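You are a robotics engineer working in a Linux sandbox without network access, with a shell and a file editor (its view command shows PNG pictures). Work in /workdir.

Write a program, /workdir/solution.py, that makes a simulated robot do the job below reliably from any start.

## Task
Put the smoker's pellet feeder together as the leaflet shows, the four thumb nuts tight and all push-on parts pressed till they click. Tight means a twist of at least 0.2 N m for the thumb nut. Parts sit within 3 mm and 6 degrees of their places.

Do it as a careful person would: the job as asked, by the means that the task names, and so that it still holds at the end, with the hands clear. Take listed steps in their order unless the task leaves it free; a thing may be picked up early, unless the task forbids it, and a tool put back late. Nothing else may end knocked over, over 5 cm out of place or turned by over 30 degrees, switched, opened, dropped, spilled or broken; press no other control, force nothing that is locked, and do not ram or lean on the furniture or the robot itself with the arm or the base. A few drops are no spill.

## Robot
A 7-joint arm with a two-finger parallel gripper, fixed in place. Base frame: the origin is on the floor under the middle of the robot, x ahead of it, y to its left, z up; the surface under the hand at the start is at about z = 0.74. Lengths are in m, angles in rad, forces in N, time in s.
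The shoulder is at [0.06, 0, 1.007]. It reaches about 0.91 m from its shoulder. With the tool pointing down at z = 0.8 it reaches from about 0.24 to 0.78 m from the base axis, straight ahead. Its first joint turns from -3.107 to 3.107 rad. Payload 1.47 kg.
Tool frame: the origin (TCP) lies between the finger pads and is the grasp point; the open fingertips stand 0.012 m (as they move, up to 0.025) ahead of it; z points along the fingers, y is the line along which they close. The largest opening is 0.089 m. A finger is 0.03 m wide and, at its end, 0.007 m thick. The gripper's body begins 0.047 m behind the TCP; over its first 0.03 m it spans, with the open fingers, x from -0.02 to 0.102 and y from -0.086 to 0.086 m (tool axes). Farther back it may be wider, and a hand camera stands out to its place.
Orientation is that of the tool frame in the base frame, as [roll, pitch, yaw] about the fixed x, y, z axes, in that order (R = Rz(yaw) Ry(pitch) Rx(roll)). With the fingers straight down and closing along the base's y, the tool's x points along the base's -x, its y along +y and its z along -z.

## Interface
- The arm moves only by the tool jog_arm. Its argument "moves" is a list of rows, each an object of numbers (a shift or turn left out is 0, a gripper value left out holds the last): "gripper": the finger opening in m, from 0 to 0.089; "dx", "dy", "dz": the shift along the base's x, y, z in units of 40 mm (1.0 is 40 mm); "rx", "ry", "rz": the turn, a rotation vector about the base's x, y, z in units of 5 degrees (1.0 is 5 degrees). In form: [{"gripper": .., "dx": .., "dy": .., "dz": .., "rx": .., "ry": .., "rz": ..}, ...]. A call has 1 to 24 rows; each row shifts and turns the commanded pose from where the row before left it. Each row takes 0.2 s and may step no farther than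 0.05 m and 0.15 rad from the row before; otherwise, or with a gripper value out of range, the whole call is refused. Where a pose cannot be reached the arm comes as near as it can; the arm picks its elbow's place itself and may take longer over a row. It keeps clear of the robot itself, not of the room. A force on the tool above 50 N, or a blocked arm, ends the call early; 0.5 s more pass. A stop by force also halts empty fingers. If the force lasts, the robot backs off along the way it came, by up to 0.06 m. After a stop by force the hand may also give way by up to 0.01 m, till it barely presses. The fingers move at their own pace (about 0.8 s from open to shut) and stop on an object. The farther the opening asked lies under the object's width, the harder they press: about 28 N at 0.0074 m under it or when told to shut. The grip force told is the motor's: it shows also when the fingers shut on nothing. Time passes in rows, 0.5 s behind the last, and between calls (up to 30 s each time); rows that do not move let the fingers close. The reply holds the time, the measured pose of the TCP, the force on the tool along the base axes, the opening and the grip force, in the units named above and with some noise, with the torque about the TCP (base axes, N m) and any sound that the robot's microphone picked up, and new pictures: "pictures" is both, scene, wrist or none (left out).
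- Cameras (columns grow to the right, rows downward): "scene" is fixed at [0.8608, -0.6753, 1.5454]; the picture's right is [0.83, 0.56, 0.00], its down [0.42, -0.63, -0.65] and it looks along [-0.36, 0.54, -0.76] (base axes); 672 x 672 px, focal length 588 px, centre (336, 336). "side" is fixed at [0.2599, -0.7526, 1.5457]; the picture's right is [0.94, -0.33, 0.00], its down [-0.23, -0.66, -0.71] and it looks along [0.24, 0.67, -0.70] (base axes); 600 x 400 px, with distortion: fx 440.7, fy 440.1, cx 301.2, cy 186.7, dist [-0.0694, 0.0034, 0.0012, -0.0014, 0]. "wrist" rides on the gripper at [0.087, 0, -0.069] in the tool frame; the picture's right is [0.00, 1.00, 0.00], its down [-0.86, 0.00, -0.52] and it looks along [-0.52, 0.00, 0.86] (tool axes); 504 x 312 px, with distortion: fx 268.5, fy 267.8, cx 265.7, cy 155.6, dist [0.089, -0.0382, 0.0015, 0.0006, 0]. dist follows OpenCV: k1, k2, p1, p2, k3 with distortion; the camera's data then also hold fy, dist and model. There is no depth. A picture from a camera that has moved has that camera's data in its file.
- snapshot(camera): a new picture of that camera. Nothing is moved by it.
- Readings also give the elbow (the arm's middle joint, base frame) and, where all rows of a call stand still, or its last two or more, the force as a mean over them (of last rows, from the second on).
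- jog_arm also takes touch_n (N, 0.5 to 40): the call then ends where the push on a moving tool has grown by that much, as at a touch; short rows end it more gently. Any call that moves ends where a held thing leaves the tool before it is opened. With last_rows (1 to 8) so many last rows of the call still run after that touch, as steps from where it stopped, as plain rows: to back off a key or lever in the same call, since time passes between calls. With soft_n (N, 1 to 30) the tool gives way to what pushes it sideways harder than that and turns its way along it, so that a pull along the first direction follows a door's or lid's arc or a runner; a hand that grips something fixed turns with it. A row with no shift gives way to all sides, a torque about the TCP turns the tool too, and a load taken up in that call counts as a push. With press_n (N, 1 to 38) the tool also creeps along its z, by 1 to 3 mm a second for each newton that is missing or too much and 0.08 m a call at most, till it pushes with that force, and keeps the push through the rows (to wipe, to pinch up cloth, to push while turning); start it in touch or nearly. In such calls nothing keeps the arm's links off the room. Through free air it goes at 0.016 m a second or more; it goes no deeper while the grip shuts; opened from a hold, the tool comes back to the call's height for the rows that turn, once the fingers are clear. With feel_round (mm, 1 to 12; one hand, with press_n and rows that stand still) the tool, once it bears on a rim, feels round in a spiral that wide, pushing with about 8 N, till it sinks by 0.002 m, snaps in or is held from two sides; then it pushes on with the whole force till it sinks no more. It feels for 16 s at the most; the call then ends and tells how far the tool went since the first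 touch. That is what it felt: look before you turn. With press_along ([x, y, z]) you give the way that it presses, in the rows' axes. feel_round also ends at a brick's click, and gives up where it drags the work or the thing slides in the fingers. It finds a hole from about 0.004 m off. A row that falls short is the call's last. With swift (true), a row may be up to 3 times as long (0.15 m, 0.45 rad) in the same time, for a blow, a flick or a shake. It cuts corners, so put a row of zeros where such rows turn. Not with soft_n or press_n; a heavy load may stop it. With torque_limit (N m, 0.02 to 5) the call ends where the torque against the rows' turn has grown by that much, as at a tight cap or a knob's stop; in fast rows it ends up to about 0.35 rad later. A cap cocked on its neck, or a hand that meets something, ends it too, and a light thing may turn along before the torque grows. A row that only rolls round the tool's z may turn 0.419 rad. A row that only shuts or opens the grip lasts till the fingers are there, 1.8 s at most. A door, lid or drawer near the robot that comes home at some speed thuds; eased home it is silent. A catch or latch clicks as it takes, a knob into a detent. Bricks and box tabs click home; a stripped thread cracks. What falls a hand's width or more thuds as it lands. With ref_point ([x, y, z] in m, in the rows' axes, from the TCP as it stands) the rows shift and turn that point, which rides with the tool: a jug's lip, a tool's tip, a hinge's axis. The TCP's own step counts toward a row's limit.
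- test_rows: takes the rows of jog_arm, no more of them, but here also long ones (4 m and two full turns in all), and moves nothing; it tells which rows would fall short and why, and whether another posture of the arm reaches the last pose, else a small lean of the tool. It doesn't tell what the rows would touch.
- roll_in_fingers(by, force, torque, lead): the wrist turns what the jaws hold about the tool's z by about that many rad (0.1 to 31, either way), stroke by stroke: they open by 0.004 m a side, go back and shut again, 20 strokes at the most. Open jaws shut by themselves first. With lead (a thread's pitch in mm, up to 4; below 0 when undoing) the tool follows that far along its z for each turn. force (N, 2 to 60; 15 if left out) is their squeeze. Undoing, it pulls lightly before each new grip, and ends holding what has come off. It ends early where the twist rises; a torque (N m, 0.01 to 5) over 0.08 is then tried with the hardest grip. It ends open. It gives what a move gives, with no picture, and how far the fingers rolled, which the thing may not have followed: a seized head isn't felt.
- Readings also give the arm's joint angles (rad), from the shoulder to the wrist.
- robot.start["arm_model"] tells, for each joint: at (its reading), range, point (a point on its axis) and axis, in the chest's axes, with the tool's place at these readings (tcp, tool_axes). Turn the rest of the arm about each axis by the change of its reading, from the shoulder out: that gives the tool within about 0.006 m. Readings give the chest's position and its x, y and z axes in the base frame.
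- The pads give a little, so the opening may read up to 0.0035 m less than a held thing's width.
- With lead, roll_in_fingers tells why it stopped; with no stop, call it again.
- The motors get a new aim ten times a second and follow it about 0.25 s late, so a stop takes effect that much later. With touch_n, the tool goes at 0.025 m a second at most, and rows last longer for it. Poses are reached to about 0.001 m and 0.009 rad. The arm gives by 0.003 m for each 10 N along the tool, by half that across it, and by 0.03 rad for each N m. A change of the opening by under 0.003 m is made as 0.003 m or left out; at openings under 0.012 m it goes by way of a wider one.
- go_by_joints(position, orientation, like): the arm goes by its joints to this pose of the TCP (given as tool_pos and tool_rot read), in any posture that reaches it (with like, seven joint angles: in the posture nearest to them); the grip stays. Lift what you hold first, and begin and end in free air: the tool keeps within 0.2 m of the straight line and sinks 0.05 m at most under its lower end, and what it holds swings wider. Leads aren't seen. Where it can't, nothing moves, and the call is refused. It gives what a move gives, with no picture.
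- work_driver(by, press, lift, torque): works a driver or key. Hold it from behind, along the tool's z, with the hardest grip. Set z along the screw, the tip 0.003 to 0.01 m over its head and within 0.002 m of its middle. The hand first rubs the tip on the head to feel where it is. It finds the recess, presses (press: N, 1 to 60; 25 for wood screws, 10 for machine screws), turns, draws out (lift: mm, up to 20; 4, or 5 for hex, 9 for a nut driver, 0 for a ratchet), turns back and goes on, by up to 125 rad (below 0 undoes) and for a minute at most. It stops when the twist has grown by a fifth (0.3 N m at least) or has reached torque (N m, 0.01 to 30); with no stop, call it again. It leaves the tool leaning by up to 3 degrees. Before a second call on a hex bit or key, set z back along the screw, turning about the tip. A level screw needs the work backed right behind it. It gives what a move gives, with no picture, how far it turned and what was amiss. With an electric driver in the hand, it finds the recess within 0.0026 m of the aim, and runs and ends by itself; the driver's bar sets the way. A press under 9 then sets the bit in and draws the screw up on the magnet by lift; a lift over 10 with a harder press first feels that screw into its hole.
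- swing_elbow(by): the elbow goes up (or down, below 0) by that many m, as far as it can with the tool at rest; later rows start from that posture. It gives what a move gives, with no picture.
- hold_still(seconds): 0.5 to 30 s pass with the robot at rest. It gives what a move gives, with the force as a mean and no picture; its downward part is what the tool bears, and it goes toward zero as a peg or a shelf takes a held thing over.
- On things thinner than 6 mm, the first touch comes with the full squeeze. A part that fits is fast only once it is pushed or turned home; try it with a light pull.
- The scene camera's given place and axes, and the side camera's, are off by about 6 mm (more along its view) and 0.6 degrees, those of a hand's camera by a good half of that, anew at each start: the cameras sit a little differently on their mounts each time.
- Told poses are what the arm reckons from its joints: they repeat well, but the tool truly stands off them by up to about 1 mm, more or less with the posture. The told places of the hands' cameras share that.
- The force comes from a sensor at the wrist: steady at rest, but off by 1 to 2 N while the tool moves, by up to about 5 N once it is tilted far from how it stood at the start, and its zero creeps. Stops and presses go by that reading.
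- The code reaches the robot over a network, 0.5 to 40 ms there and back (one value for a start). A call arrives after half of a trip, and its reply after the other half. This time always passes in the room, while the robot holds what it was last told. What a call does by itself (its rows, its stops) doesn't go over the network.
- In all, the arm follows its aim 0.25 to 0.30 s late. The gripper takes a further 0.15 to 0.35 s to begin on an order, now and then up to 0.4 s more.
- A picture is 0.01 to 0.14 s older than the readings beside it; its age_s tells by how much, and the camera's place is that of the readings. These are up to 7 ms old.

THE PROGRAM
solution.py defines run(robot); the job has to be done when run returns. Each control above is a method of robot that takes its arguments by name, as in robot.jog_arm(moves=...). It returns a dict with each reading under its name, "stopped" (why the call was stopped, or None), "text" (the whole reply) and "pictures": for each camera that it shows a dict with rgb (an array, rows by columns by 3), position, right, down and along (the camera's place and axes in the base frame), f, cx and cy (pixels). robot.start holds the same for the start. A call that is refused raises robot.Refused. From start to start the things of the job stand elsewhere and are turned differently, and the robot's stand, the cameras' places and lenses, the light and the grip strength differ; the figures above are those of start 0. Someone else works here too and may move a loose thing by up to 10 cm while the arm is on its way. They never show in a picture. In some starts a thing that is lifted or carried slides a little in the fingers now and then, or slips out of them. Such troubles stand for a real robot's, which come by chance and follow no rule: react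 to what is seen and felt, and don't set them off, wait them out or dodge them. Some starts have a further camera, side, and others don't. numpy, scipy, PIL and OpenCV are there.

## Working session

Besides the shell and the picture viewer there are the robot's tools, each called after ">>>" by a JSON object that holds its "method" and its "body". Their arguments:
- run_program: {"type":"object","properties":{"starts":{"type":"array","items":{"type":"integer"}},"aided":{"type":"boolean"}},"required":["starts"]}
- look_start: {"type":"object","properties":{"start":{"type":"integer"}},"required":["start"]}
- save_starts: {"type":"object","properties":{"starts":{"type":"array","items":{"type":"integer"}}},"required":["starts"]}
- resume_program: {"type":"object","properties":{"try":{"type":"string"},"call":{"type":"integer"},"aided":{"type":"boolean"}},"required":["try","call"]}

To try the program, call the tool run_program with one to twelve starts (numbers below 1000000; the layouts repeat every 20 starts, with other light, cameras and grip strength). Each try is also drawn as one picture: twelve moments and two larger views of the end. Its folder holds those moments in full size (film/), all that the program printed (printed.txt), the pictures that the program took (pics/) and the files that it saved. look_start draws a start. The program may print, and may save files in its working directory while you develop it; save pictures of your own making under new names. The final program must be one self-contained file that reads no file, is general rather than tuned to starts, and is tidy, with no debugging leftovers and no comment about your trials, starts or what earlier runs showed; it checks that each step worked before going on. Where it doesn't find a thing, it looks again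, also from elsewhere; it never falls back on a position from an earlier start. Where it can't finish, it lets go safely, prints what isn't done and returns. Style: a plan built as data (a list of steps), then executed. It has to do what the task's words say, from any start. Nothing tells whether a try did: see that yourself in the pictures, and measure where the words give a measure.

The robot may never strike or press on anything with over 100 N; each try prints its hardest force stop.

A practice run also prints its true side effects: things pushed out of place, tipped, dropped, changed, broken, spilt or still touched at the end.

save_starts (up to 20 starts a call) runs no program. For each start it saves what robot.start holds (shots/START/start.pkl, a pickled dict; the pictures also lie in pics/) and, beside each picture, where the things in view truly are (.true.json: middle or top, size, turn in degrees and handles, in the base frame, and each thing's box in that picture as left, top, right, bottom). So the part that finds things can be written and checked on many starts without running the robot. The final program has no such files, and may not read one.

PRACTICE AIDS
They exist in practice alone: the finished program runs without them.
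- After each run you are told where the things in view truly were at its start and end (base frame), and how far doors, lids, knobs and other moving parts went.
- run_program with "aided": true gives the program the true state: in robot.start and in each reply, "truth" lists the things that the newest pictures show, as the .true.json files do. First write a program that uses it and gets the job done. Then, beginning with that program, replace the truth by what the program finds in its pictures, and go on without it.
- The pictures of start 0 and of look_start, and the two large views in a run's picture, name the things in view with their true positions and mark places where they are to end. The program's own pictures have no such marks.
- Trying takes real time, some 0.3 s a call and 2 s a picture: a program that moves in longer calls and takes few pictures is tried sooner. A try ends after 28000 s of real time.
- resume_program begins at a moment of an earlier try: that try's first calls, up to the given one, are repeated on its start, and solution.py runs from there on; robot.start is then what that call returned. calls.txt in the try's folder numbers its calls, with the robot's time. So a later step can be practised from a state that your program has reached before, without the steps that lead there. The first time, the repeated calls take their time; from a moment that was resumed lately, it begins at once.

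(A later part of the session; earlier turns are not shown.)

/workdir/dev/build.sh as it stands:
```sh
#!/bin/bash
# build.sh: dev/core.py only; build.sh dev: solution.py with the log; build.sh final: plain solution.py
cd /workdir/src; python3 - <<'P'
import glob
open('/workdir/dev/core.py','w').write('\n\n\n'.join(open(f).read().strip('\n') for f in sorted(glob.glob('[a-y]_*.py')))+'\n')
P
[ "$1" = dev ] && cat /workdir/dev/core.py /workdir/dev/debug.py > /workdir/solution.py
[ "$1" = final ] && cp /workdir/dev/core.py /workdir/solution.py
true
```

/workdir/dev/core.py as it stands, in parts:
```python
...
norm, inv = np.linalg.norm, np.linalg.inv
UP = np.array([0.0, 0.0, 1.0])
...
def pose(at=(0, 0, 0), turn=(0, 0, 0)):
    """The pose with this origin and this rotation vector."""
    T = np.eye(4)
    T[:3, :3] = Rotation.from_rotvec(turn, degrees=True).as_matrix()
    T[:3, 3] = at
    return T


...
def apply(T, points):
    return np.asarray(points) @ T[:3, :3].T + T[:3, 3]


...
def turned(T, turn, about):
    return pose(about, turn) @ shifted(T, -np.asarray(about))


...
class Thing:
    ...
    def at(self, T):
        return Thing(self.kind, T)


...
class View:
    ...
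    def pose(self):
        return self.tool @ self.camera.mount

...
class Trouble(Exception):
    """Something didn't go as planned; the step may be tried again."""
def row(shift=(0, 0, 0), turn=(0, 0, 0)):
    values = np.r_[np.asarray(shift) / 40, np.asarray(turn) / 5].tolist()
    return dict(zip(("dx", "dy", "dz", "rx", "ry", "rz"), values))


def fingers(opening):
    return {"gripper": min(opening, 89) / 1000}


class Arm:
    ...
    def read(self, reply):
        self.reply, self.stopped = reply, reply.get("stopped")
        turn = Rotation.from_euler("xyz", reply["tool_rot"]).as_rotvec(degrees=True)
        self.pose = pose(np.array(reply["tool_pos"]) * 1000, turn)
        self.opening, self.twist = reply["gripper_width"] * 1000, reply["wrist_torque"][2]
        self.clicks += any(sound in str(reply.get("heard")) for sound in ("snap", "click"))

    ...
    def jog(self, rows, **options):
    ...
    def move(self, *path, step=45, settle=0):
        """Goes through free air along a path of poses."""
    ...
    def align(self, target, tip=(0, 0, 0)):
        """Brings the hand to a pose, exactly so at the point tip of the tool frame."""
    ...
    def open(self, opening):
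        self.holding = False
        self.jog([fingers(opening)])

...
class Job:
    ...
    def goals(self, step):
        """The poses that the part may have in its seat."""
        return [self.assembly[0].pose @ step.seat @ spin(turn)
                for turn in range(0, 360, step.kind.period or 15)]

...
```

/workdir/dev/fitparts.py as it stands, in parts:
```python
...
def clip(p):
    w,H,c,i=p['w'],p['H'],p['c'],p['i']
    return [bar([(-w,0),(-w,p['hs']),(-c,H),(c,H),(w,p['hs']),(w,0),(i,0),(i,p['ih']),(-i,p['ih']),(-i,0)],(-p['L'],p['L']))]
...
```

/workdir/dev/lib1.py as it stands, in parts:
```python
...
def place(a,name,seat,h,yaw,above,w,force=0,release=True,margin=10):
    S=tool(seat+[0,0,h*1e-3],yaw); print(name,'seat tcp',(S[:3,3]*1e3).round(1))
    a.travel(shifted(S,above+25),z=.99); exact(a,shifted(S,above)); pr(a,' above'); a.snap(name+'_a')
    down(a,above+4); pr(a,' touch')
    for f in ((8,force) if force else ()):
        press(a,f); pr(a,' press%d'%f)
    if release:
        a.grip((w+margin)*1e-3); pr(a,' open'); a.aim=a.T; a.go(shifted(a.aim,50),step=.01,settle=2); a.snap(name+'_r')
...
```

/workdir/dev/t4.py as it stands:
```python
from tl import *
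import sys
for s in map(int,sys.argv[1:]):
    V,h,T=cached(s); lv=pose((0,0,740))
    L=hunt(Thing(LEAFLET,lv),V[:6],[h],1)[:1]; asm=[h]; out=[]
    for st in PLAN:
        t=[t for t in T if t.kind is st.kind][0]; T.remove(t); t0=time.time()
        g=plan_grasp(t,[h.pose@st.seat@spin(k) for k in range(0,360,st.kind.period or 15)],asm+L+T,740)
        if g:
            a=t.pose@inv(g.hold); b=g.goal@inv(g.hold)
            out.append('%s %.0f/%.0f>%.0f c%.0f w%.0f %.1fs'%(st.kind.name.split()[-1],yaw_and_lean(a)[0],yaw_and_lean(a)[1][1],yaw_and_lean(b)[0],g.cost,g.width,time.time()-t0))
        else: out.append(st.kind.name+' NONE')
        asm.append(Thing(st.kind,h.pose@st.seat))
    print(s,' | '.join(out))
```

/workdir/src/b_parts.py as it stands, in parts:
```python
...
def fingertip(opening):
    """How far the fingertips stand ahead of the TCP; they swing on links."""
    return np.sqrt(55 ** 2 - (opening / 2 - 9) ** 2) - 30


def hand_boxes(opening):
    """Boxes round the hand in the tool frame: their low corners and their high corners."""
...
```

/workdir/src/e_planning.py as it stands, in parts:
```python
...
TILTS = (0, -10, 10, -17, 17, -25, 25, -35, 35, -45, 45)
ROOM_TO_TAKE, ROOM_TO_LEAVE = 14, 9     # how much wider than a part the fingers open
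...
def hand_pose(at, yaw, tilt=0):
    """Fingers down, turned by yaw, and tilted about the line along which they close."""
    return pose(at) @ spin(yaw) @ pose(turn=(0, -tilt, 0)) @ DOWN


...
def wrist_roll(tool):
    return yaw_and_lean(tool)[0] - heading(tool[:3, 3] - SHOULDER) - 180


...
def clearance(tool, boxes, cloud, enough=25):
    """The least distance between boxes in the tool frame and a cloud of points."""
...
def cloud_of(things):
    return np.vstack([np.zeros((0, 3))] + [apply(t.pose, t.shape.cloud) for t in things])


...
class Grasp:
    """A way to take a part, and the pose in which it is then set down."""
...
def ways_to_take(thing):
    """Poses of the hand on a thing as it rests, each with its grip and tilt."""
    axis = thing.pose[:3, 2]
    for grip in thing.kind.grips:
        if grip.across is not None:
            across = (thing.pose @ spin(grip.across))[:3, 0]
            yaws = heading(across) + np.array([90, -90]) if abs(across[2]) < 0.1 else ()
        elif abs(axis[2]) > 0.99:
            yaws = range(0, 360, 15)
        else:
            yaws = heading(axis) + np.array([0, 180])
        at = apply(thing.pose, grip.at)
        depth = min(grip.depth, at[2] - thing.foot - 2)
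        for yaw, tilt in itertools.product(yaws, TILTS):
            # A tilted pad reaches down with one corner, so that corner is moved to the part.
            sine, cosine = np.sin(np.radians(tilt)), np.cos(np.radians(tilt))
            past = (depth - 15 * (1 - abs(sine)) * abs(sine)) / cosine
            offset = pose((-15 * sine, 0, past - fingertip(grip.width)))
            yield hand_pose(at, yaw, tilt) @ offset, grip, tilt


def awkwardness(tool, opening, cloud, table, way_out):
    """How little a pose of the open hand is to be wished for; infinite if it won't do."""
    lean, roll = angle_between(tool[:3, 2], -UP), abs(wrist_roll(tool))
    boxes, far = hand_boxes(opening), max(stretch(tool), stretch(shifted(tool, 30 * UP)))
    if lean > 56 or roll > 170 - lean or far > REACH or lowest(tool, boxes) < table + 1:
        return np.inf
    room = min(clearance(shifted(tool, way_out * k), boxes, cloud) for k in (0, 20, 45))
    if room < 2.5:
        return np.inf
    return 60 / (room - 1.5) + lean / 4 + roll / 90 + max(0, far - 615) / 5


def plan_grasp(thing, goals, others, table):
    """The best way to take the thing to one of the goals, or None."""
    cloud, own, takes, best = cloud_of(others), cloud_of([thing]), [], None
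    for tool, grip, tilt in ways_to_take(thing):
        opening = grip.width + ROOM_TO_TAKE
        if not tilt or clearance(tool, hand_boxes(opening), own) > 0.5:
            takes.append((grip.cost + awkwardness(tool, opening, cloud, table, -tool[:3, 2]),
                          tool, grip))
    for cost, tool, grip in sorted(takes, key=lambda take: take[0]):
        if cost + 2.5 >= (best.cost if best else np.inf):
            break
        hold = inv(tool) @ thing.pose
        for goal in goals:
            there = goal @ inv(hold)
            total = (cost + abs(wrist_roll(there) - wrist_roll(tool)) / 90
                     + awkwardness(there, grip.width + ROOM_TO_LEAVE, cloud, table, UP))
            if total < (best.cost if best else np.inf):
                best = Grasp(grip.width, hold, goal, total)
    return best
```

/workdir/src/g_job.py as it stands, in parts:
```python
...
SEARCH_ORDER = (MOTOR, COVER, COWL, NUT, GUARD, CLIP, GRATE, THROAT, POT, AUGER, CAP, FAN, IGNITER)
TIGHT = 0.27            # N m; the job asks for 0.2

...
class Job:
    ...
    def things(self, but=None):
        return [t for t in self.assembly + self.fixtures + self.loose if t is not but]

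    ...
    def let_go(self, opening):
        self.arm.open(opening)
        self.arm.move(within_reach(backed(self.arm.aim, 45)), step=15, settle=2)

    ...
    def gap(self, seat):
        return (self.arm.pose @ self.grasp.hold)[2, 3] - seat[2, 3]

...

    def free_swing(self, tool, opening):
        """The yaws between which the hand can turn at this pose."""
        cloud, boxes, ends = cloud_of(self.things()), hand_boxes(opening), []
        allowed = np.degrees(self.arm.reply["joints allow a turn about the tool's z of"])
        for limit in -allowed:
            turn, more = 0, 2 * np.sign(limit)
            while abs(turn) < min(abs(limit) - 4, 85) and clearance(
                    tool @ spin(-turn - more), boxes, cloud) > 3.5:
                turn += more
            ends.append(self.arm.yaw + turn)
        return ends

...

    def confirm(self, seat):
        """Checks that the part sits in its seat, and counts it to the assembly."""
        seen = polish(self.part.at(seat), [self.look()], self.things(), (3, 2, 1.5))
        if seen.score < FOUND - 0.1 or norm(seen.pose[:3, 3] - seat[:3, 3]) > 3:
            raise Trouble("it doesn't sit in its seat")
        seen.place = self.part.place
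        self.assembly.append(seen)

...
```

```bash
cd /workdir; python3 - <<'E'
p='/workdir/src/e_planning.py'; s=open(p).read()
a=s.index('def plan_grasp')
s=s[:a]+'''def plan_grasp(thing, goals, others, table):
    """The best way to take the thing to one of the goals, or None."""
    cloud, own = cloud_of(others), cloud_of([thing])
    here, there = (cloud[norm(cloud - p, axis=1) < 250] for p in (thing.middle, goals[0][:3, 3]))
    best, leaving = Grasp(0, None, None, np.inf), {}
    for tool, grip, tilt in ways_to_take(thing):
        cost, opening = grip.cost + abs(tilt) / 3, grip.width + ROOM_TO_TAKE
        if cost + 5 > best.cost or tilt and clearance(tool, hand_boxes(opening), own) < 0.5:
            continue
        cost += awkwardness(tool, opening, here, table, -tool[:3, 2])
        hold = inv(tool) @ thing.pose
        for goal in goals if cost < best.cost else ():
            end = goal @ inv(hold)
            key = tuple(np.round(end, 2).flat)
            if key not in leaving:
                leaving[key] = awkwardness(end, grip.width + ROOM_TO_LEAVE, there, table, UP)
            total = cost + leaving[key] + abs(wrist_roll(end) - wrist_roll(tool)) / 90
            if total < best.cost:
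                best = Grasp(grip.width, hold, goal, total)
    return best if best.width else None
'''
s=s.replace("return 60 / (room - 1.5) + lean / 4 + roll / 90","return 60 / (room - 1.5) + lean / 10 + roll / 90")
s=s.replace('''    axis = thing.pose[:3, 2]
    for grip in thing.kind.grips:
''','''    axis, foot = thing.pose[:3, 2], thing.foot
    for tilt, grip in itertools.product(TILTS, thing.kind.grips):
''')
s=s.replace('''        depth = min(grip.depth, at[2] - thing.foot - 2)
        for yaw, tilt in itertools.product(yaws, TILTS):
            # A tilted pad reaches down with one corner, so that corner is moved to the part.
            sine, cosine = np.sin(np.radians(tilt)), np.cos(np.radians(tilt))
            past = (depth - 15 * (1 - abs(sine)) * abs(sine)) / cosine
            offset = pose((-15 * sine, 0, past - fingertip(grip.width)))
''','''        # A tilted pad reaches down with one corner, so that corner is moved toward the part.
        sine, cosine = np.sin(np.radians(tilt)), np.cos(np.radians(tilt))
        past = (min(grip.depth, at[2] - foot - 2) - 15 * (1 - abs(sine)) * abs(sine)) / cosine
        offset = pose((-15 * sine, 0, past - fingertip(grip.width)))
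        for yaw in yaws:
''')
open(p,'w').write(s)
E
cd dev; ./build.sh; export OMP_NUM_THREADS=1; timeout 400 python3 -u t4.py 0 1 2 3 4 5 > /tmp/o1 & timeout 400 python3 -u t4.py 6 7 8 9 10 11 > /tmp/o2; wait; cat /tmp/o1 /tmp/o2
```

```text
0 pot 240/-0>253 c10 w60 0.9s | igniter 150/-0>199 c15 w16 2.1s | grate 195/-10>192 c20 w12 1.9s | auger 255/17>270 c69 w32 0.1s | cap 257/-0>270 c18 w40 0.1s | cover 263/-0>270 c13 w45 0.1s | nut 135/10>184 c19 w26 2.8s | nut 150/-10>184 c17 w26 2.4s | motor 165/-0>169 c7 w56 0.1s | nut 60/-0>4 c13 w26 1.6s | nut 150/-0>184 c10 w26 1.0s | clip 53/-0>90 c25 w22 0.2s | fan 150/-0>149 c11 w14 0.7s | cowl 150/25>164 c24 w56 0.7s | throat 225/-0>184 c5 w58 0.3s | guard 210/-10>199 c20 w13 2.0s
1 pot 240/-0>251 c10 w60 0.9s | igniter 150/-0>194 c15 w16 1.8s | grate 225/-10>187 c20 w12 1.5s | auger 90/-17>90 c69 w32 0.2s | cap 268/-0>270 c21 w40 0.2s | cover 264/-0>270 c14 w45 0.1s | nut 135/10>179 c19 w26 2.2s | nut 150/-10>179 c17 w26 1.9s | motor 165/-0>162 c7 w56 0.1s | nut 75/-0>-1 c13 w26 1.6s | nut 150/-0>179 c10 w26 1.0s | clip 102/-0>90 c25 w22 0.3s | fan 135/-0>156 c12 w14 1.0s | cowl 150/35>177 c32 w56 0.5s | throat 195/35>169 c29 w58 0.5s | guard 210/-10>161 c20 w13 1.6s
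2 pot 270/-0>261 c14 w60 1.7s | igniter 135/-0>193 c15 w16 1.8s | grate 210/-10>186 c20 w12 1.5s | auger 92/-17>90 c69 w32 0.2s | cap 269/-0>270 c21 w40 0.2s | cover 267/-0>270 c13 w45 0.1s | nut 135/10>178 c18 w26 2.2s | nut 120/-10>178 c17 w26 2.2s | motor 165/-0>163 c8 w56 0.1s | nut 45/-0>-2 c13 w26 1.8s | nut 135/-0>178 c10 w26 1.0s | clip 74/-0>90 c24 w22 0.3s | fan 150/-0>135 c13 w14 0.9s | cowl 165/45>167 c36 w56 0.5s | throat 210/17>177 c14 w58 0.6s | guard 210/-0>145 c20 w13 1.8s
3 pot 255/-0>256 c10 w60 0.8s | igniter 135/-0>182 c15 w16 1.7s | grate 240/-10>189 c20 w12 1.7s | auger 89/-17>90 c74 w32 0.2s | cap 99/-0>90 c20 w40 0.3s | cover 278/-0>270 c14 w45 0.1s | nut 150/10>182 c18 w26 2.1s | nut 135/-10>182 c17 w26 2.1s | motor 165/-0>166 c9 w56 0.2s | nut 45/-0>2 c13 w26 1.7s | nut 150/-0>182 c10 w26 1.0s | clip 87/-10>270 c71 w22 0.3s | fan 150/-0>161 c11 w14 0.9s | cowl 195/45>210 c39 w56 0.4s | throat 210/35>183 c24 w58 0.6s | guard 165/10>137 c20 w13 2.5s
4 pot 255/-0>250 c11 w60 1.2s | igniter 150/-0>193 c15 w16 1.6s | grate 210/-10>190 c20 w12 1.4s | auger 272/17>270 c71 w32 0.1s | cap 272/-0>270 c18 w40 0.2s | cover 262/35>270 c35 w45 0.2s | nut 135/10>178 c19 w26 2.2s | nut 150/-10>178 c17 w26 2.0s | motor 165/-0>157 c5 w56 0.1s | nut 75/-0>-2 c13 w26 1.7s | nut 150/-0>178 c10 w26 1.0s | clip 121/-0>90 c24 w22 0.3s | fan 150/-0>173 c11 w14 0.9s | cowl 150/17>178 c20 w56 0.8s | throat 210/-0>173 c5 w58 0.3s | guard 225/-0>180 c19 w13 1.5s
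5 pot 210/-0>248 c12 w60 1.5s | igniter 135/-0>194 c15 w16 1.9s | grate 210/-10>188 c20 w12 1.6s | auger 275/17>270 c69 w32 0.2s | cap 122/-0>90 c18 w40 0.2s | cover 261/10>270 c20 w45 0.1s | nut 135/10>179 c19 w26 2.2s | nut 150/-10>179 c17 w26 1.9s | motor 165/-0>163 c8 w56 0.1s | nut 105/-0>-1 c13 w26 1.5s | nut 135/-0>179 c10 w26 0.9s | clip 126/-0>90 c24 w22 0.2s | fan 150/-0>160 c11 w14 1.0s | cowl 120/17>161 c19 w56 0.9s | throat 225/-0>182 c5 w58 0.3s | guard 210/-0>203 c21 w13 2.4s
6 pot 210/-0>252 c10 w60 0.9s | igniter 150/-0>196 c15 w16 1.7s | grate 210/-10>198 c20 w12 1.8s | auger 265/17>270 c69 w32 0.2s | cap 114/-0>90 c19 w40 0.2s | cover 268/-0>270 c12 w45 0.1s | nut 120/10>181 c18 w26 2.0s | nut 165/-10>181 c17 w26 2.0s | motor 165/-0>167 c5 w56 0.3s | nut 75/-0>1 c13 w26 1.7s | nut 150/-0>181 c10 w26 1.2s | clip 86/-0>90 c25 w22 0.3s | fan 150/-0>167 c11 w14 0.8s | cowl 150/17>176 c21 w56 0.8s | throat 210/-0>177 c5 w58 0.4s | guard 180/-0>154 c20 w13 2.5s
7 pot 240/-0>255 c10 w60 1.0s | igniter 135/-0>195 c15 w16 1.8s | grate 210/-10>196 c20 w12 1.5s | auger 250/17>270 c69 w32 0.1s | cap 250/-0>270 c20 w40 0.1s | cover 280/-0>270 c12 w45 0.1s | nut 135/10>180 c18 w26 2.2s | nut 135/-10>180 c17 w26 2.2s | motor 165/-0>156 c9 w56 0.2s | nut 45/-0>-0 c13 w26 1.7s | nut 135/-0>180 c10 w26 1.1s | clip 67/-0>90 c26 w22 0.4s | fan 150/-0>170 c11 w14 0.9s | cowl 165/17>153 c19 w56 0.8s | throat 225/-0>180 c8 w58 0.3s | guard 210/-0>192 c20 w13 1.6s
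8 pot 225/-0>253 c10 w60 0.9s | igniter 150/10>199 c18 w16 1.3s | grate 225/-10>198 c20 w12 1.5s | auger 270/17>270 c72 w32 0.2s | cap 272/-0>270 c21 w40 0.2s | cover 271/-0>270 c15 w45 0.1s | nut 150/10>184 c19 w26 2.2s | nut 135/-10>184 c17 w26 2.1s | motor 165/-0>159 c8 w56 0.2s | nut 75/-0>4 c13 w26 1.5s | nut 150/-0>184 c10 w26 0.8s | clip 105/-0>90 c24 w22 0.3s | fan 135/-0>165 c12 w14 1.2s | cowl 150/45>180 c37 w56 0.5s | throat 210/17>178 c16 w58 0.7s | guard 225/-0>158 c21 w13 1.8s
9 pot 210/-0>248 c12 w60 1.4s | igniter 150/-0>199 c15 w16 1.9s | grate 225/-10>187 c20 w12 1.6s | auger 250/17>270 c69 w32 0.1s | cap 286/-0>270 c19 w40 0.2s | cover 266/-0>270 c13 w45 0.1s | nut 120/10>184 c19 w26 2.2s | nut 165/-10>184 c18 w26 2.3s | motor 165/-0>168 c5 w56 0.1s | nut 75/-0>4 c13 w26 1.8s | nut 150/-0>184 c10 w26 1.0s | clip 119/-0>90 c24 w22 0.3s | fan 165/-0>146 c12 w14 1.1s | cowl 150/17>171 c20 w56 0.8s | throat 210/-0>180 c5 w58 0.3s | guard 225/-0>202 c20 w13 2.3s
10 pot 240/-0>252 c10 w60 0.8s | igniter 150/-0>200 c15 w16 1.9s | grate 240/-10>189 c20 w12 2.4s | auger 263/17>270 c69 w32 0.2s | cap 278/-0>270 c22 w40 0.2s | cover 265/-0>270 c12 w45 0.1s | nut 135/10>185 c19 w26 1.9s | nut 195/-10>185 c18 w26 1.8s | motor 165/-0>160 c6 w56 0.1s | nut 90/-0>5 c13 w26 1.7s | nut 150/-0>185 c10 w26 0.9s | clip 101/-0>90 c24 w22 0.3s | fan 75/-0>105 c13 w14 1.3s | cowl 165/17>155 c20 w56 0.7s | throat 210/-0>172 c9 w58 0.6s | guard 225/-0>168 c20 w13 1.6s
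11 pot 210/-0>255 c10 w60 0.7s | igniter 150/-0>200 c15 w16 1.4s | grate 210/-10>189 c20 w12 1.4s | auger 99/-17>90 c69 w32 0.1s | cap 300/-0>270 c19 w40 0.2s | cover 272/-0>270 c16 w45 0.1s | nut 120/10>185 c19 w26 2.2s | nut 165/-10>185 c18 w26 2.1s | motor 165/10>161 c11 w56 0.2s | nut 75/-0>5 c13 w26 1.8s | nut 150/-0>185 c10 w26 0.9s | clip 255/10>90 c76 w22 0.3s | fan 135/-0>173 c12 w14 0.8s | cowl 165/45>192 c37 w56 0.4s | throat 210/25>172 c19 w58 0.5s | guard 225/-0>206 c20 w13 1.9s
```

```bash
cd /workdir; python3 - <<'E'
p='/workdir/src/e_planning.py'; s=open(p).read()
s=s.replace('''for k in (0, 20, 45))
    if room < 2.5:
        return np.inf
    return 60 / (room - 1.5) + lean / 10 + roll / 90 + max(0, far - 615) / 5''','''for k in (2, 20, 45))
    return 40 / room + lean / 10 + roll / 90 + max(0, far - 615) / 5 if room > 2.5 else np.inf''')
s=s.replace("cost, opening = grip.cost + abs(tilt) / 3, grip.width","cost, opening = grip.cost + 4 * bool(tilt) + abs(tilt) / 3, grip.width")
s=s.replace("if cost + 5 > best.cost","if cost + 3 > best.cost")
open(p,'w').write(s)
p='/workdir/src/g_job.py'; s=open(p).read()
a=s.index('    def free_swing'); b=s.index('    def confirm')
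s=s[:a]+'''    def free_swing(self, at, opening):
        """The yaws between which the upright hand can turn at this place."""
        cloud, boxes, yaw, ends = cloud_of(self.things()), hand_boxes(opening), self.arm.yaw, []
        for limit in -np.degrees(self.arm.reply["joints allow a turn about the tool's z of"]):
            turn, more = 0, 2 * np.sign(limit)
            while abs(turn + more) < min(abs(limit) - 3, 85) and clearance(
                    hand_pose(at, yaw + turn + more), boxes, cloud) > 4:
                turn += more
            ends.append(yaw + turn)
        return ends

    def screw(self, step, seat):
        """Runs the nut down stroke by stroke, then turns on until its twist is high enough."""
        arm, grip = self.arm, step.kind.grips[0]
        opening, to_go = grip.width + 7, self.gap(seat)
        at = apply(seat, grip.at) + (fingertip(grip.width) - grip.depth) * UP
        arm.open(opening)
        low, high = self.free_swing(at, opening)
        arm.align(hand_pose(at + to_go * UP, high))
        arm.jog([fingers(0)])

        count = int((high - low) / 23) + 1
        turn, strokes = (high - low) / count * UP, 24 // (2 * count + 3)
        for _ in range(int((to_go / PITCH + 3) * 360 / (high - low) / strokes) + 1):
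            sink = np.clip(to_go / strokes, 0, PITCH * (high - low) / 360)
            to_go -= sink * strokes
            arm.jog(strokes * (count * [row(-sink / count * UP, -turn)] + [row(), fingers(opening)]
                               + count * [row(turn=turn)] + [fingers(0)]), torque_limit=0.15)
            if arm.stopped or arm.opening < grip.width - 4:
                break
        arm.aim = arm.pose
        tight = any(self.twist_on(at, low, high, opening) for _ in range(4))
        self.let_go(opening + 3)
        if not tight:
            raise Trouble("the nut doesn't come tight")

    def twist_on(self, at, low, high, opening):
        """Takes a new grip and turns in small steps; tells whether the nut then is tight."""
        arm = self.arm
        arm.open(opening)
        arm.align(hand_pose(at, min(high, low + 60)))
        unloaded = arm.twist
        arm.jog([fingers(0)])
        while arm.yaw > low + 2 and unloaded - arm.twist < TIGHT:
            arm.move(turned(arm.aim, -3 * UP, at), settle=1)
        return unloaded - arm.twist >= TIGHT

'''+s[b:]
s=s.replace('''TIGHT = 0.27''','''PITCH = 1.0             # of the studs' thread
TIGHT = 0.27''')
open(p,'w').write(s)
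E
cd dev; ./build.sh dev; export OMP_NUM_THREADS=1; timeout 400 python3 -u t4.py 0 3 4 > /tmp/o1 & timeout 400 python3 -u t4.py 8 11 2 > /tmp/o2; wait; cat /tmp/o1 /tmp/o2
```

```text
0 pot 225/-0>253 c6 w60 0.3s | igniter 150/-0>199 c7 w16 0.3s | grate 195/-0>192 c9 w12 0.2s | auger 255/-0>270 c14 w32 0.1s | cap 257/-0>270 c9 w40 0.0s | cover 263/-0>270 c8 w45 0.0s | nut 135/-0>184 c9 w26 0.3s | nut 150/-0>199 c9 w26 0.3s | motor 165/-0>169 c5 w56 0.1s | nut 60/-0>4 c9 w26 0.3s | nut 150/-0>184 c6 w26 0.4s | clip 53/-0>90 c13 w22 0.1s | fan 165/-0>164 c7 w14 0.2s | cowl 150/25>164 c23 w56 0.5s | throat 225/-0>184 c3 w58 0.3s | guard 195/-0>184 c8 w13 0.2s
3 pot 255/-0>256 c7 w60 0.4s | igniter 150/-0>197 c7 w16 0.3s | grate 240/-0>189 c9 w12 0.2s | auger 89/-0>90 c17 w32 0.1s | cap 99/-0>90 c10 w40 0.0s | cover 278/-0>270 c8 w45 0.0s | nut 120/-0>167 c9 w26 0.3s | nut 135/-0>182 c8 w26 0.3s | motor 165/-0>166 c7 w56 0.1s | nut 45/-0>2 c9 w26 0.4s | nut 150/-0>182 c6 w26 0.4s | clip 87/-10>270 c32 w22 0.3s | fan 150/-0>161 c6 w14 0.2s | cowl 180/45>195 c37 w56 0.4s | throat 210/35>183 c26 w58 0.6s | guard 195/-0>167 c8 w13 0.3s
4 pot 225/-0>250 c7 w60 0.3s | igniter 150/-0>193 c7 w16 0.3s | grate 225/-0>205 c9 w12 0.2s | auger 272/-0>270 c17 w32 0.1s | cap 272/-0>270 c9 w40 0.0s | cover 262/35>270 c34 w45 0.2s | nut 135/-0>178 c9 w26 0.3s | nut 150/-0>193 c9 w26 0.3s | motor 165/-0>157 c4 w56 0.1s | nut 105/-0>-2 c9 w26 0.3s | nut 150/-0>178 c6 w26 0.3s | clip 121/-0>90 c12 w22 0.1s | fan 150/-0>173 c6 w14 0.2s | cowl 150/17>178 c20 w56 0.5s | throat 210/-0>173 c3 w58 0.2s | guard 225/-0>180 c8 w13 0.2s
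8 pot 225/-0>253 c6 w60 0.3s | igniter 150/10>199 c15 w16 0.8s | grate 225/-0>198 c9 w12 0.2s | auger 270/-0>270 c16 w32 0.1s | cap 272/-0>270 c11 w40 0.1s | cover 271/-0>270 c10 w45 0.0s | nut 120/-0>169 c9 w26 0.3s | nut 135/-0>184 c8 w26 0.3s | motor 165/-0>159 c7 w56 0.1s | nut 75/-0>4 c9 w26 0.4s | nut 150/-0>184 c6 w26 0.3s | clip 105/-0>90 c12 w22 0.1s | fan 135/-0>165 c7 w14 0.2s | cowl 150/45>180 c37 w56 0.5s | throat 210/17>178 c18 w58 0.4s | guard 210/-0>203 c8 w13 0.2s
11 pot 225/-0>255 c6 w60 0.3s | igniter 150/-0>200 c7 w16 0.3s | grate 210/-0>189 c9 w12 0.2s | auger 99/-0>90 c14 w32 0.1s | cap 300/-0>270 c10 w40 0.0s | cover 272/-0>270 c10 w45 0.0s | nut 135/-0>185 c9 w26 0.3s | nut 165/-0>215 c9 w26 0.4s | motor 165/10>161 c13 w56 0.2s | nut 75/-0>5 c9 w26 0.3s | nut 135/-0>170 c6 w26 0.3s | clip 255/10>90 c34 w22 0.3s | fan 135/-0>173 c7 w14 0.1s | cowl 165/45>192 c36 w56 0.4s | throat 210/25>172 c21 w58 0.4s | guard 210/-0>191 c8 w13 0.2s
2 pot 240/-0>261 c8 w60 0.3s | igniter 135/-0>193 c7 w16 0.3s | grate 225/-0>201 c9 w12 0.2s | auger 92/-0>90 c14 w32 0.1s | cap 269/-0>270 c11 w40 0.0s | cover 267/-0>270 c8 w45 0.0s | nut 150/-0>193 c9 w26 0.3s | nut 135/-0>193 c8 w26 0.3s | motor 165/-0>163 c6 w56 0.1s | nut 45/-0>-2 c9 w26 0.3s | nut 135/-0>178 c6 w26 0.3s | clip 74/-0>90 c12 w22 0.1s | fan 150/-0>135 c8 w14 0.2s | cowl 165/45>167 c36 w56 0.4s | throat 210/17>177 c16 w58 0.3s | guard 195/-0>190 c8 w13 0.2s
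```

>>> {"method": "run_program", "body": {"starts": [0,1,2,3]}}

```text
start 0: the program crashed; ended at 435 s after 272 calls; force stops 0; side effects: fd nut is still touched; picture: runs/015_start0/film.png
truly, at the start (base frame, m): fire pot middle [0.485, 0.23, 0.761], turned -118.0 degrees; burn grate middle [0.488, 0.314, 0.769], turned -87.0 degrees; auger middle [0.707, 0.037, 0.769], turned -105.0 degrees; trough cover middle [0.716, 0.232, 0.759], turned -97.0 degrees; feed throat middle [0.568, 0.418, 0.766], turned -64.0 degrees; finger guard middle [0.589, 0.28, 0.757], turned -79.0 degrees; gear motor middle [0.7, -0.241, 0.803], turned -94.0 degrees; igniter middle [0.559, -0.394, 0.779], turned -94.0 degrees; bearing cap middle [0.717, -0.141, 0.749], turned -103.0 degrees; coupling clip middle [0.374, -0.221, 0.75], turned -127.0 degrees; cooling fan middle [0.541, -0.253, 0.75], turned -89.0 degrees; fan cowl middle [0.75, -0.387, 0.756], turned -104.0 degrees; thumb nut middle [0.436, -0.355, 0.771], turned -94.0 degrees; thumb nut middle [0.432, -0.415, 0.771], turned -94.0 degrees; thumb nut middle [0.496, -0.359, 0.771], turned -94.0 degrees; thumb nut middle [0.492, -0.419, 0.771], turned -94.0 degrees
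truly, at the end (base frame, m): fire pot middle [0.571, 0.128, 0.77], turned -88.0 degrees; burn grate middle [0.572, 0.129, 0.781], turned -90.0 degrees; auger middle [0.707, 0.037, 0.769], turned -105.0 degrees; trough cover middle [0.57, 0.018, 0.827], turned -90.0 degrees; feed throat middle [0.568, 0.418, 0.766], turned -64.0 degrees; finger guard middle [0.589, 0.28, 0.757], turned -79.0 degrees; gear motor middle [0.7, -0.241, 0.803], turned -94.0 degrees; igniter middle [0.559, -0.394, 0.779], turned -94.0 degrees; bearing cap middle [0.57, -0.052, 0.827], turned -91.0 degrees; coupling clip middle [0.374, -0.221, 0.75], turned -127.0 degrees; cooling fan middle [0.541, -0.253, 0.75], turned -89.0 degrees; fan cowl middle [0.75, -0.387, 0.756], turned -104.0 degrees; thumb nut middle [0.436, -0.355, 0.771], turned -94.0 degrees; thumb nut middle [0.432, -0.415, 0.771], turned -94.0 degrees; thumb nut middle [0.496, -0.359, 0.771], turned -94.0 degrees; thumb nut middle [0.534, 0.058, 0.836], turned -48.0 degrees
igniter: the fingers didn't close on it rightly
auger: it isn't to be seen
solution.py:1187: RuntimeWarning: divide by zero encountered in scalar divide
  for _ in range(int((to_go / PITCH + 3) * 360 / (high - low) / strokes) + 1):
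Traceback (most recent call last):
  File "solution.py", line 1234, in run
    job.do(step)
    ~~~~~~^^^^^^
  File "solution.py", line 1252, in g
    r = f(self, *a, **k)
  File "solution.py", line 1225, in do
    getattr(self, step.finish)(step, seat)
    ~~~~~~~~~~~~~~~~~~~~~~~~~~^^^^^^^^^^^^
  File "solution.py", line 1187, in screw
    for _ in range(int((to_go / PITCH + 3) * 360 / (high - low) / strokes) + 1):
                   ~~~^^^^^^^^^^^^^^^^^^^^^^^^^^^^^^^^^^^^^^^^^^^^^^^^^^^^
OverflowError: cannot convert float infinity to integer

start 1: the program crashed; ended at 400 s after 274 calls; force stops 0; side effects: fd nut is still touched; picture: runs/015_start1/film.png
truly, at the start (base frame, m): fire pot middle [0.547, 0.231, 0.761], turned -86.0 degrees; burn grate middle [0.447, 0.268, 0.769], turned -97.0 degrees; auger middle [0.719, -0.012, 0.769], turned -90.0 degrees; trough cover middle [0.705, 0.271, 0.759], turned -96.0 degrees; feed throat middle [0.811, 0.36, 0.766], turned -79.0 degrees; finger guard middle [0.583, 0.343, 0.757], turned -101.0 degrees; gear motor middle [0.7, -0.237, 0.803], turned -87.0 degrees; igniter middle [0.62, -0.359, 0.779], turned -89.0 degrees; bearing cap middle [0.712, -0.165, 0.749], turned -92.0 degrees; coupling clip middle [0.452, -0.197, 0.75], turned -78.0 degrees; cooling fan middle [0.439, -0.128, 0.75], turned -51.0 degrees; fan cowl middle [0.831, -0.308, 0.756], turned -57.0 degrees; thumb nut middle [0.495, -0.332, 0.771], turned -89.0 degrees; thumb nut middle [0.496, -0.392, 0.771], turned -89.0 degrees; thumb nut middle [0.555, -0.33, 0.771], turned -89.0 degrees; thumb nut middle [0.556, -0.39, 0.771], turned -89.0 degrees
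truly, at the end (base frame, m): fire pot middle [0.57, 0.129, 0.77], turned -54.0 degrees; burn grate middle [0.571, 0.129, 0.781], turned -135.0 degrees; auger middle [0.719, -0.012, 0.769], turned -90.0 degrees; trough cover middle [0.57, 0.018, 0.827], turned -90.0 degrees; feed throat middle [0.811, 0.36, 0.766], turned -79.0 degrees; finger guard middle [0.583, 0.343, 0.757], turned -101.0 degrees; gear motor middle [0.7, -0.237, 0.803], turned -87.0 degrees; igniter middle [0.62, -0.359, 0.779], turned -89.0 degrees; bearing cap middle [0.57, -0.052, 0.827], turned -90.0 degrees; coupling clip middle [0.452, -0.197, 0.75], turned -78.0 degrees; cooling fan middle [0.439, -0.128, 0.75], turned -51.0 degrees; fan cowl middle [0.831, -0.308, 0.756], turned -57.0 degrees; thumb nut middle [0.534, 0.058, 0.836], turned -37.0 degrees; thumb nut middle [0.496, -0.392, 0.771], turned -89.0 degrees; thumb nut middle [0.555, -0.33, 0.771], turned -89.0 degrees; thumb nut middle [0.556, -0.39, 0.771], turned -89.0 degrees
igniter: it doesn't stay in its place
auger: the hand can't get at it
solution.py:1187: RuntimeWarning: divide by zero encountered in scalar divide
  for _ in range(int((to_go / PITCH + 3) * 360 / (high - low) / strokes) + 1):
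Traceback (most recent call last):
  File "solution.py", line 1234, in run
    job.do(step)
    ~~~~~~^^^^^^
  File "solution.py", line 1252, in g
    r = f(self, *a, **k)
  File "solution.py", line 1225, in do
    getattr(self, step.finish)(step, seat)
    ~~~~~~~~~~~~~~~~~~~~~~~~~~^^^^^^^^^^^^
  File "solution.py", line 1187, in screw
    for _ in range(int((to_go / PITCH + 3) * 360 / (high - low) / strokes) + 1):
                   ~~~^^^^^^^^^^^^^^^^^^^^^^^^^^^^^^^^^^^^^^^^^^^^^^^^^^^^
OverflowError: cannot convert float infinity to integer

start 2: the program crashed; ended at 404 s after 264 calls; force stops 0; side effects: fd nut is still touched; picture: runs/015_start2/film.png
truly, at the start (base frame, m): fire pot middle [0.492, 0.224, 0.761], turned -81.0 degrees; burn grate middle [0.459, 0.333, 0.769], turned -66.0 degrees; auger middle [0.738, -0.001, 0.769], turned -88.0 degrees; trough cover middle [0.704, 0.253, 0.759], turned -93.0 degrees; feed throat middle [0.679, 0.434, 0.766], turned -102.0 degrees; finger guard middle [0.602, 0.291, 0.757], turned -85.0 degrees; gear motor middle [0.697, -0.253, 0.803], turned -88.0 degrees; igniter middle [0.513, -0.411, 0.779], turned -118.0 degrees; bearing cap middle [0.688, -0.126, 0.749], turned -91.0 degrees; coupling clip middle [0.404, -0.14, 0.75], turned -106.0 degrees; cooling fan middle [0.508, -0.218, 0.75], turned -75.0 degrees; fan cowl middle [0.843, -0.315, 0.756], turned -92.0 degrees; thumb nut middle [0.417, -0.325, 0.771], turned -118.0 degrees; thumb nut middle [0.388, -0.378, 0.771], turned -118.0 degrees; thumb nut middle [0.47, -0.354, 0.771], turned -118.0 degrees; thumb nut middle [0.441, -0.407, 0.771], turned -118.0 degrees
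truly, at the end (base frame, m): fire pot middle [0.57, 0.127, 0.77], turned -84.0 degrees; burn grate middle [0.571, 0.127, 0.781], turned -90.0 degrees; auger middle [0.738, -0.001, 0.769], turned -88.0 degrees; trough cover middle [0.57, 0.018, 0.827], turned -90.0 degrees; feed throat middle [0.679, 0.434, 0.766], turned -102.0 degrees; finger guard middle [0.602, 0.291, 0.757], turned -85.0 degrees; gear motor middle [0.697, -0.253, 0.803], turned -88.0 degrees; igniter middle [0.513, -0.411, 0.779], turned -118.0 degrees; bearing cap middle [0.57, -0.052, 0.827], turned -90.0 degrees; coupling clip middle [0.404, -0.14, 0.75], turned -106.0 degrees; cooling fan middle [0.508, -0.218, 0.75], turned -75.0 degrees; fan cowl middle [0.843, -0.315, 0.756], turned -92.0 degrees; thumb nut middle [0.417, -0.325, 0.771], turned -118.0 degrees; thumb nut middle [0.534, 0.058, 0.836], turned -67.0 degrees; thumb nut middle [0.47, -0.354, 0.771], turned -118.0 degrees; thumb nut middle [0.441, -0.407, 0.771], turned -118.0 degrees
igniter: the fingers didn't close on it rightly
auger: the hand can't get at it
solution.py:1187: RuntimeWarning: divide by zero encountered in scalar divide
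  for _ in range(int((to_go / PITCH + 3) * 360 / (high - low) / strokes) + 1):
Traceback (most recent call last):
  File "solution.py", line 1234, in run
    job.do(step)
    ~~~~~~^^^^^^
  File "solution.py", line 1252, in g
    r = f(self, *a, **k)
  File "solution.py", line 1225, in do
    getattr(self, step.finish)(step, seat)
    ~~~~~~~~~~~~~~~~~~~~~~~~~~^^^^^^^^^^^^
  File "solution.py", line 1187, in screw
    for _ in range(int((to_go / PITCH + 3) * 360 / (high - low) / strokes) + 1):
                   ~~~^^^^^^^^^^^^^^^^^^^^^^^^^^^^^^^^^^^^^^^^^^^^^^^^^^^^
OverflowError: cannot convert float infinity to integer

start 3: the program crashed; ended at 436 s after 282 calls; force stops 0; side effects: fd nut is still touched; picture: runs/015_start3/film.png
truly, at the start (base frame, m): fire pot middle [0.509, 0.258, 0.761], turned -61.0 degrees; burn grate middle [0.444, 0.373, 0.769], turned -84.0 degrees; auger middle [0.684, -0.02, 0.769], turned -91.0 degrees; trough cover middle [0.717, 0.167, 0.759], turned -82.0 degrees; feed throat middle [0.778, 0.375, 0.766], turned -78.0 degrees; finger guard middle [0.604, 0.226, 0.757], turned -62.0 degrees; gear motor middle [0.709, -0.248, 0.803], turned -91.0 degrees; igniter middle [0.6, -0.424, 0.779], turned -107.0 degrees; bearing cap middle [0.748, -0.047, 0.749], turned -81.0 degrees; coupling clip middle [0.447, -0.15, 0.75], turned -93.0 degrees; cooling fan middle [0.529, -0.242, 0.75], turned -101.0 degrees; fan cowl middle [0.845, -0.266, 0.756], turned -105.0 degrees; thumb nut middle [0.489, -0.359, 0.771], turned -107.0 degrees; thumb nut middle [0.472, -0.417, 0.771], turned -107.0 degrees; thumb nut middle [0.546, -0.376, 0.771], turned -107.0 degrees; thumb nut middle [0.529, -0.434,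 0.771], turned -107.0 degrees
truly, at the end (base frame, m): fire pot middle [0.571, 0.128, 0.77], turned -29.0 degrees; burn grate middle [0.571, 0.127, 0.781], turned -136.0 degrees; auger middle [0.684, -0.02, 0.769], turned -91.0 degrees; trough cover middle [0.571, 0.018, 0.827], turned -90.0 degrees; feed throat middle [0.778, 0.375, 0.766], turned -78.0 degrees; finger guard middle [0.604, 0.226, 0.757], turned -62.0 degrees; gear motor middle [0.709, -0.248, 0.803], turned -91.0 degrees; igniter middle [0.6, -0.424, 0.779], turned -107.0 degrees; bearing cap middle [0.57, -0.052, 0.827], turned -90.0 degrees; coupling clip middle [0.447, -0.15, 0.75], turned -93.0 degrees; cooling fan middle [0.529, -0.242, 0.75], turned -101.0 degrees; fan cowl middle [0.845, -0.266, 0.756], turned -105.0 degrees; thumb nut middle [0.489, -0.359, 0.771], turned -107.0 degrees; thumb nut middle [0.472, -0.417, 0.771], turned -107.0 degrees; thumb nut middle [0.534, 0.058, 0.836], turned -55.0 degrees; thumb nut middle [0.529, -0.434, 0.771], turned -107.0 degrees
igniter: the fingers didn't close on it rightly
auger: it isn't to be seen
solution.py:1187: RuntimeWarning: divide by zero encountered in scalar divide
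  for _ in range(int((to_go / PITCH + 3) * 360 / (high - low) / strokes) + 1):
Traceback (most recent call last):
  File "solution.py", line 1234, in run
    job.do(step)
    ~~~~~~^^^^^^
  File "solution.py", line 1252, in g
    r = f(self, *a, **k)
  File "solution.py", line 1225, in do
    getattr(self, step.finish)(step, seat)
    ~~~~~~~~~~~~~~~~~~~~~~~~~~^^^^^^^^^^^^
  File "solution.py", line 1187, in screw
    for _ in range(int((to_go / PITCH + 3) * 360 / (high - low) / strokes) + 1):
                   ~~~^^^^^^^^^^^^^^^^^^^^^^^^^^^^^^^^^^^^^^^^^^^^^^^^^^^^
OverflowError: cannot convert float infinity to integer
```

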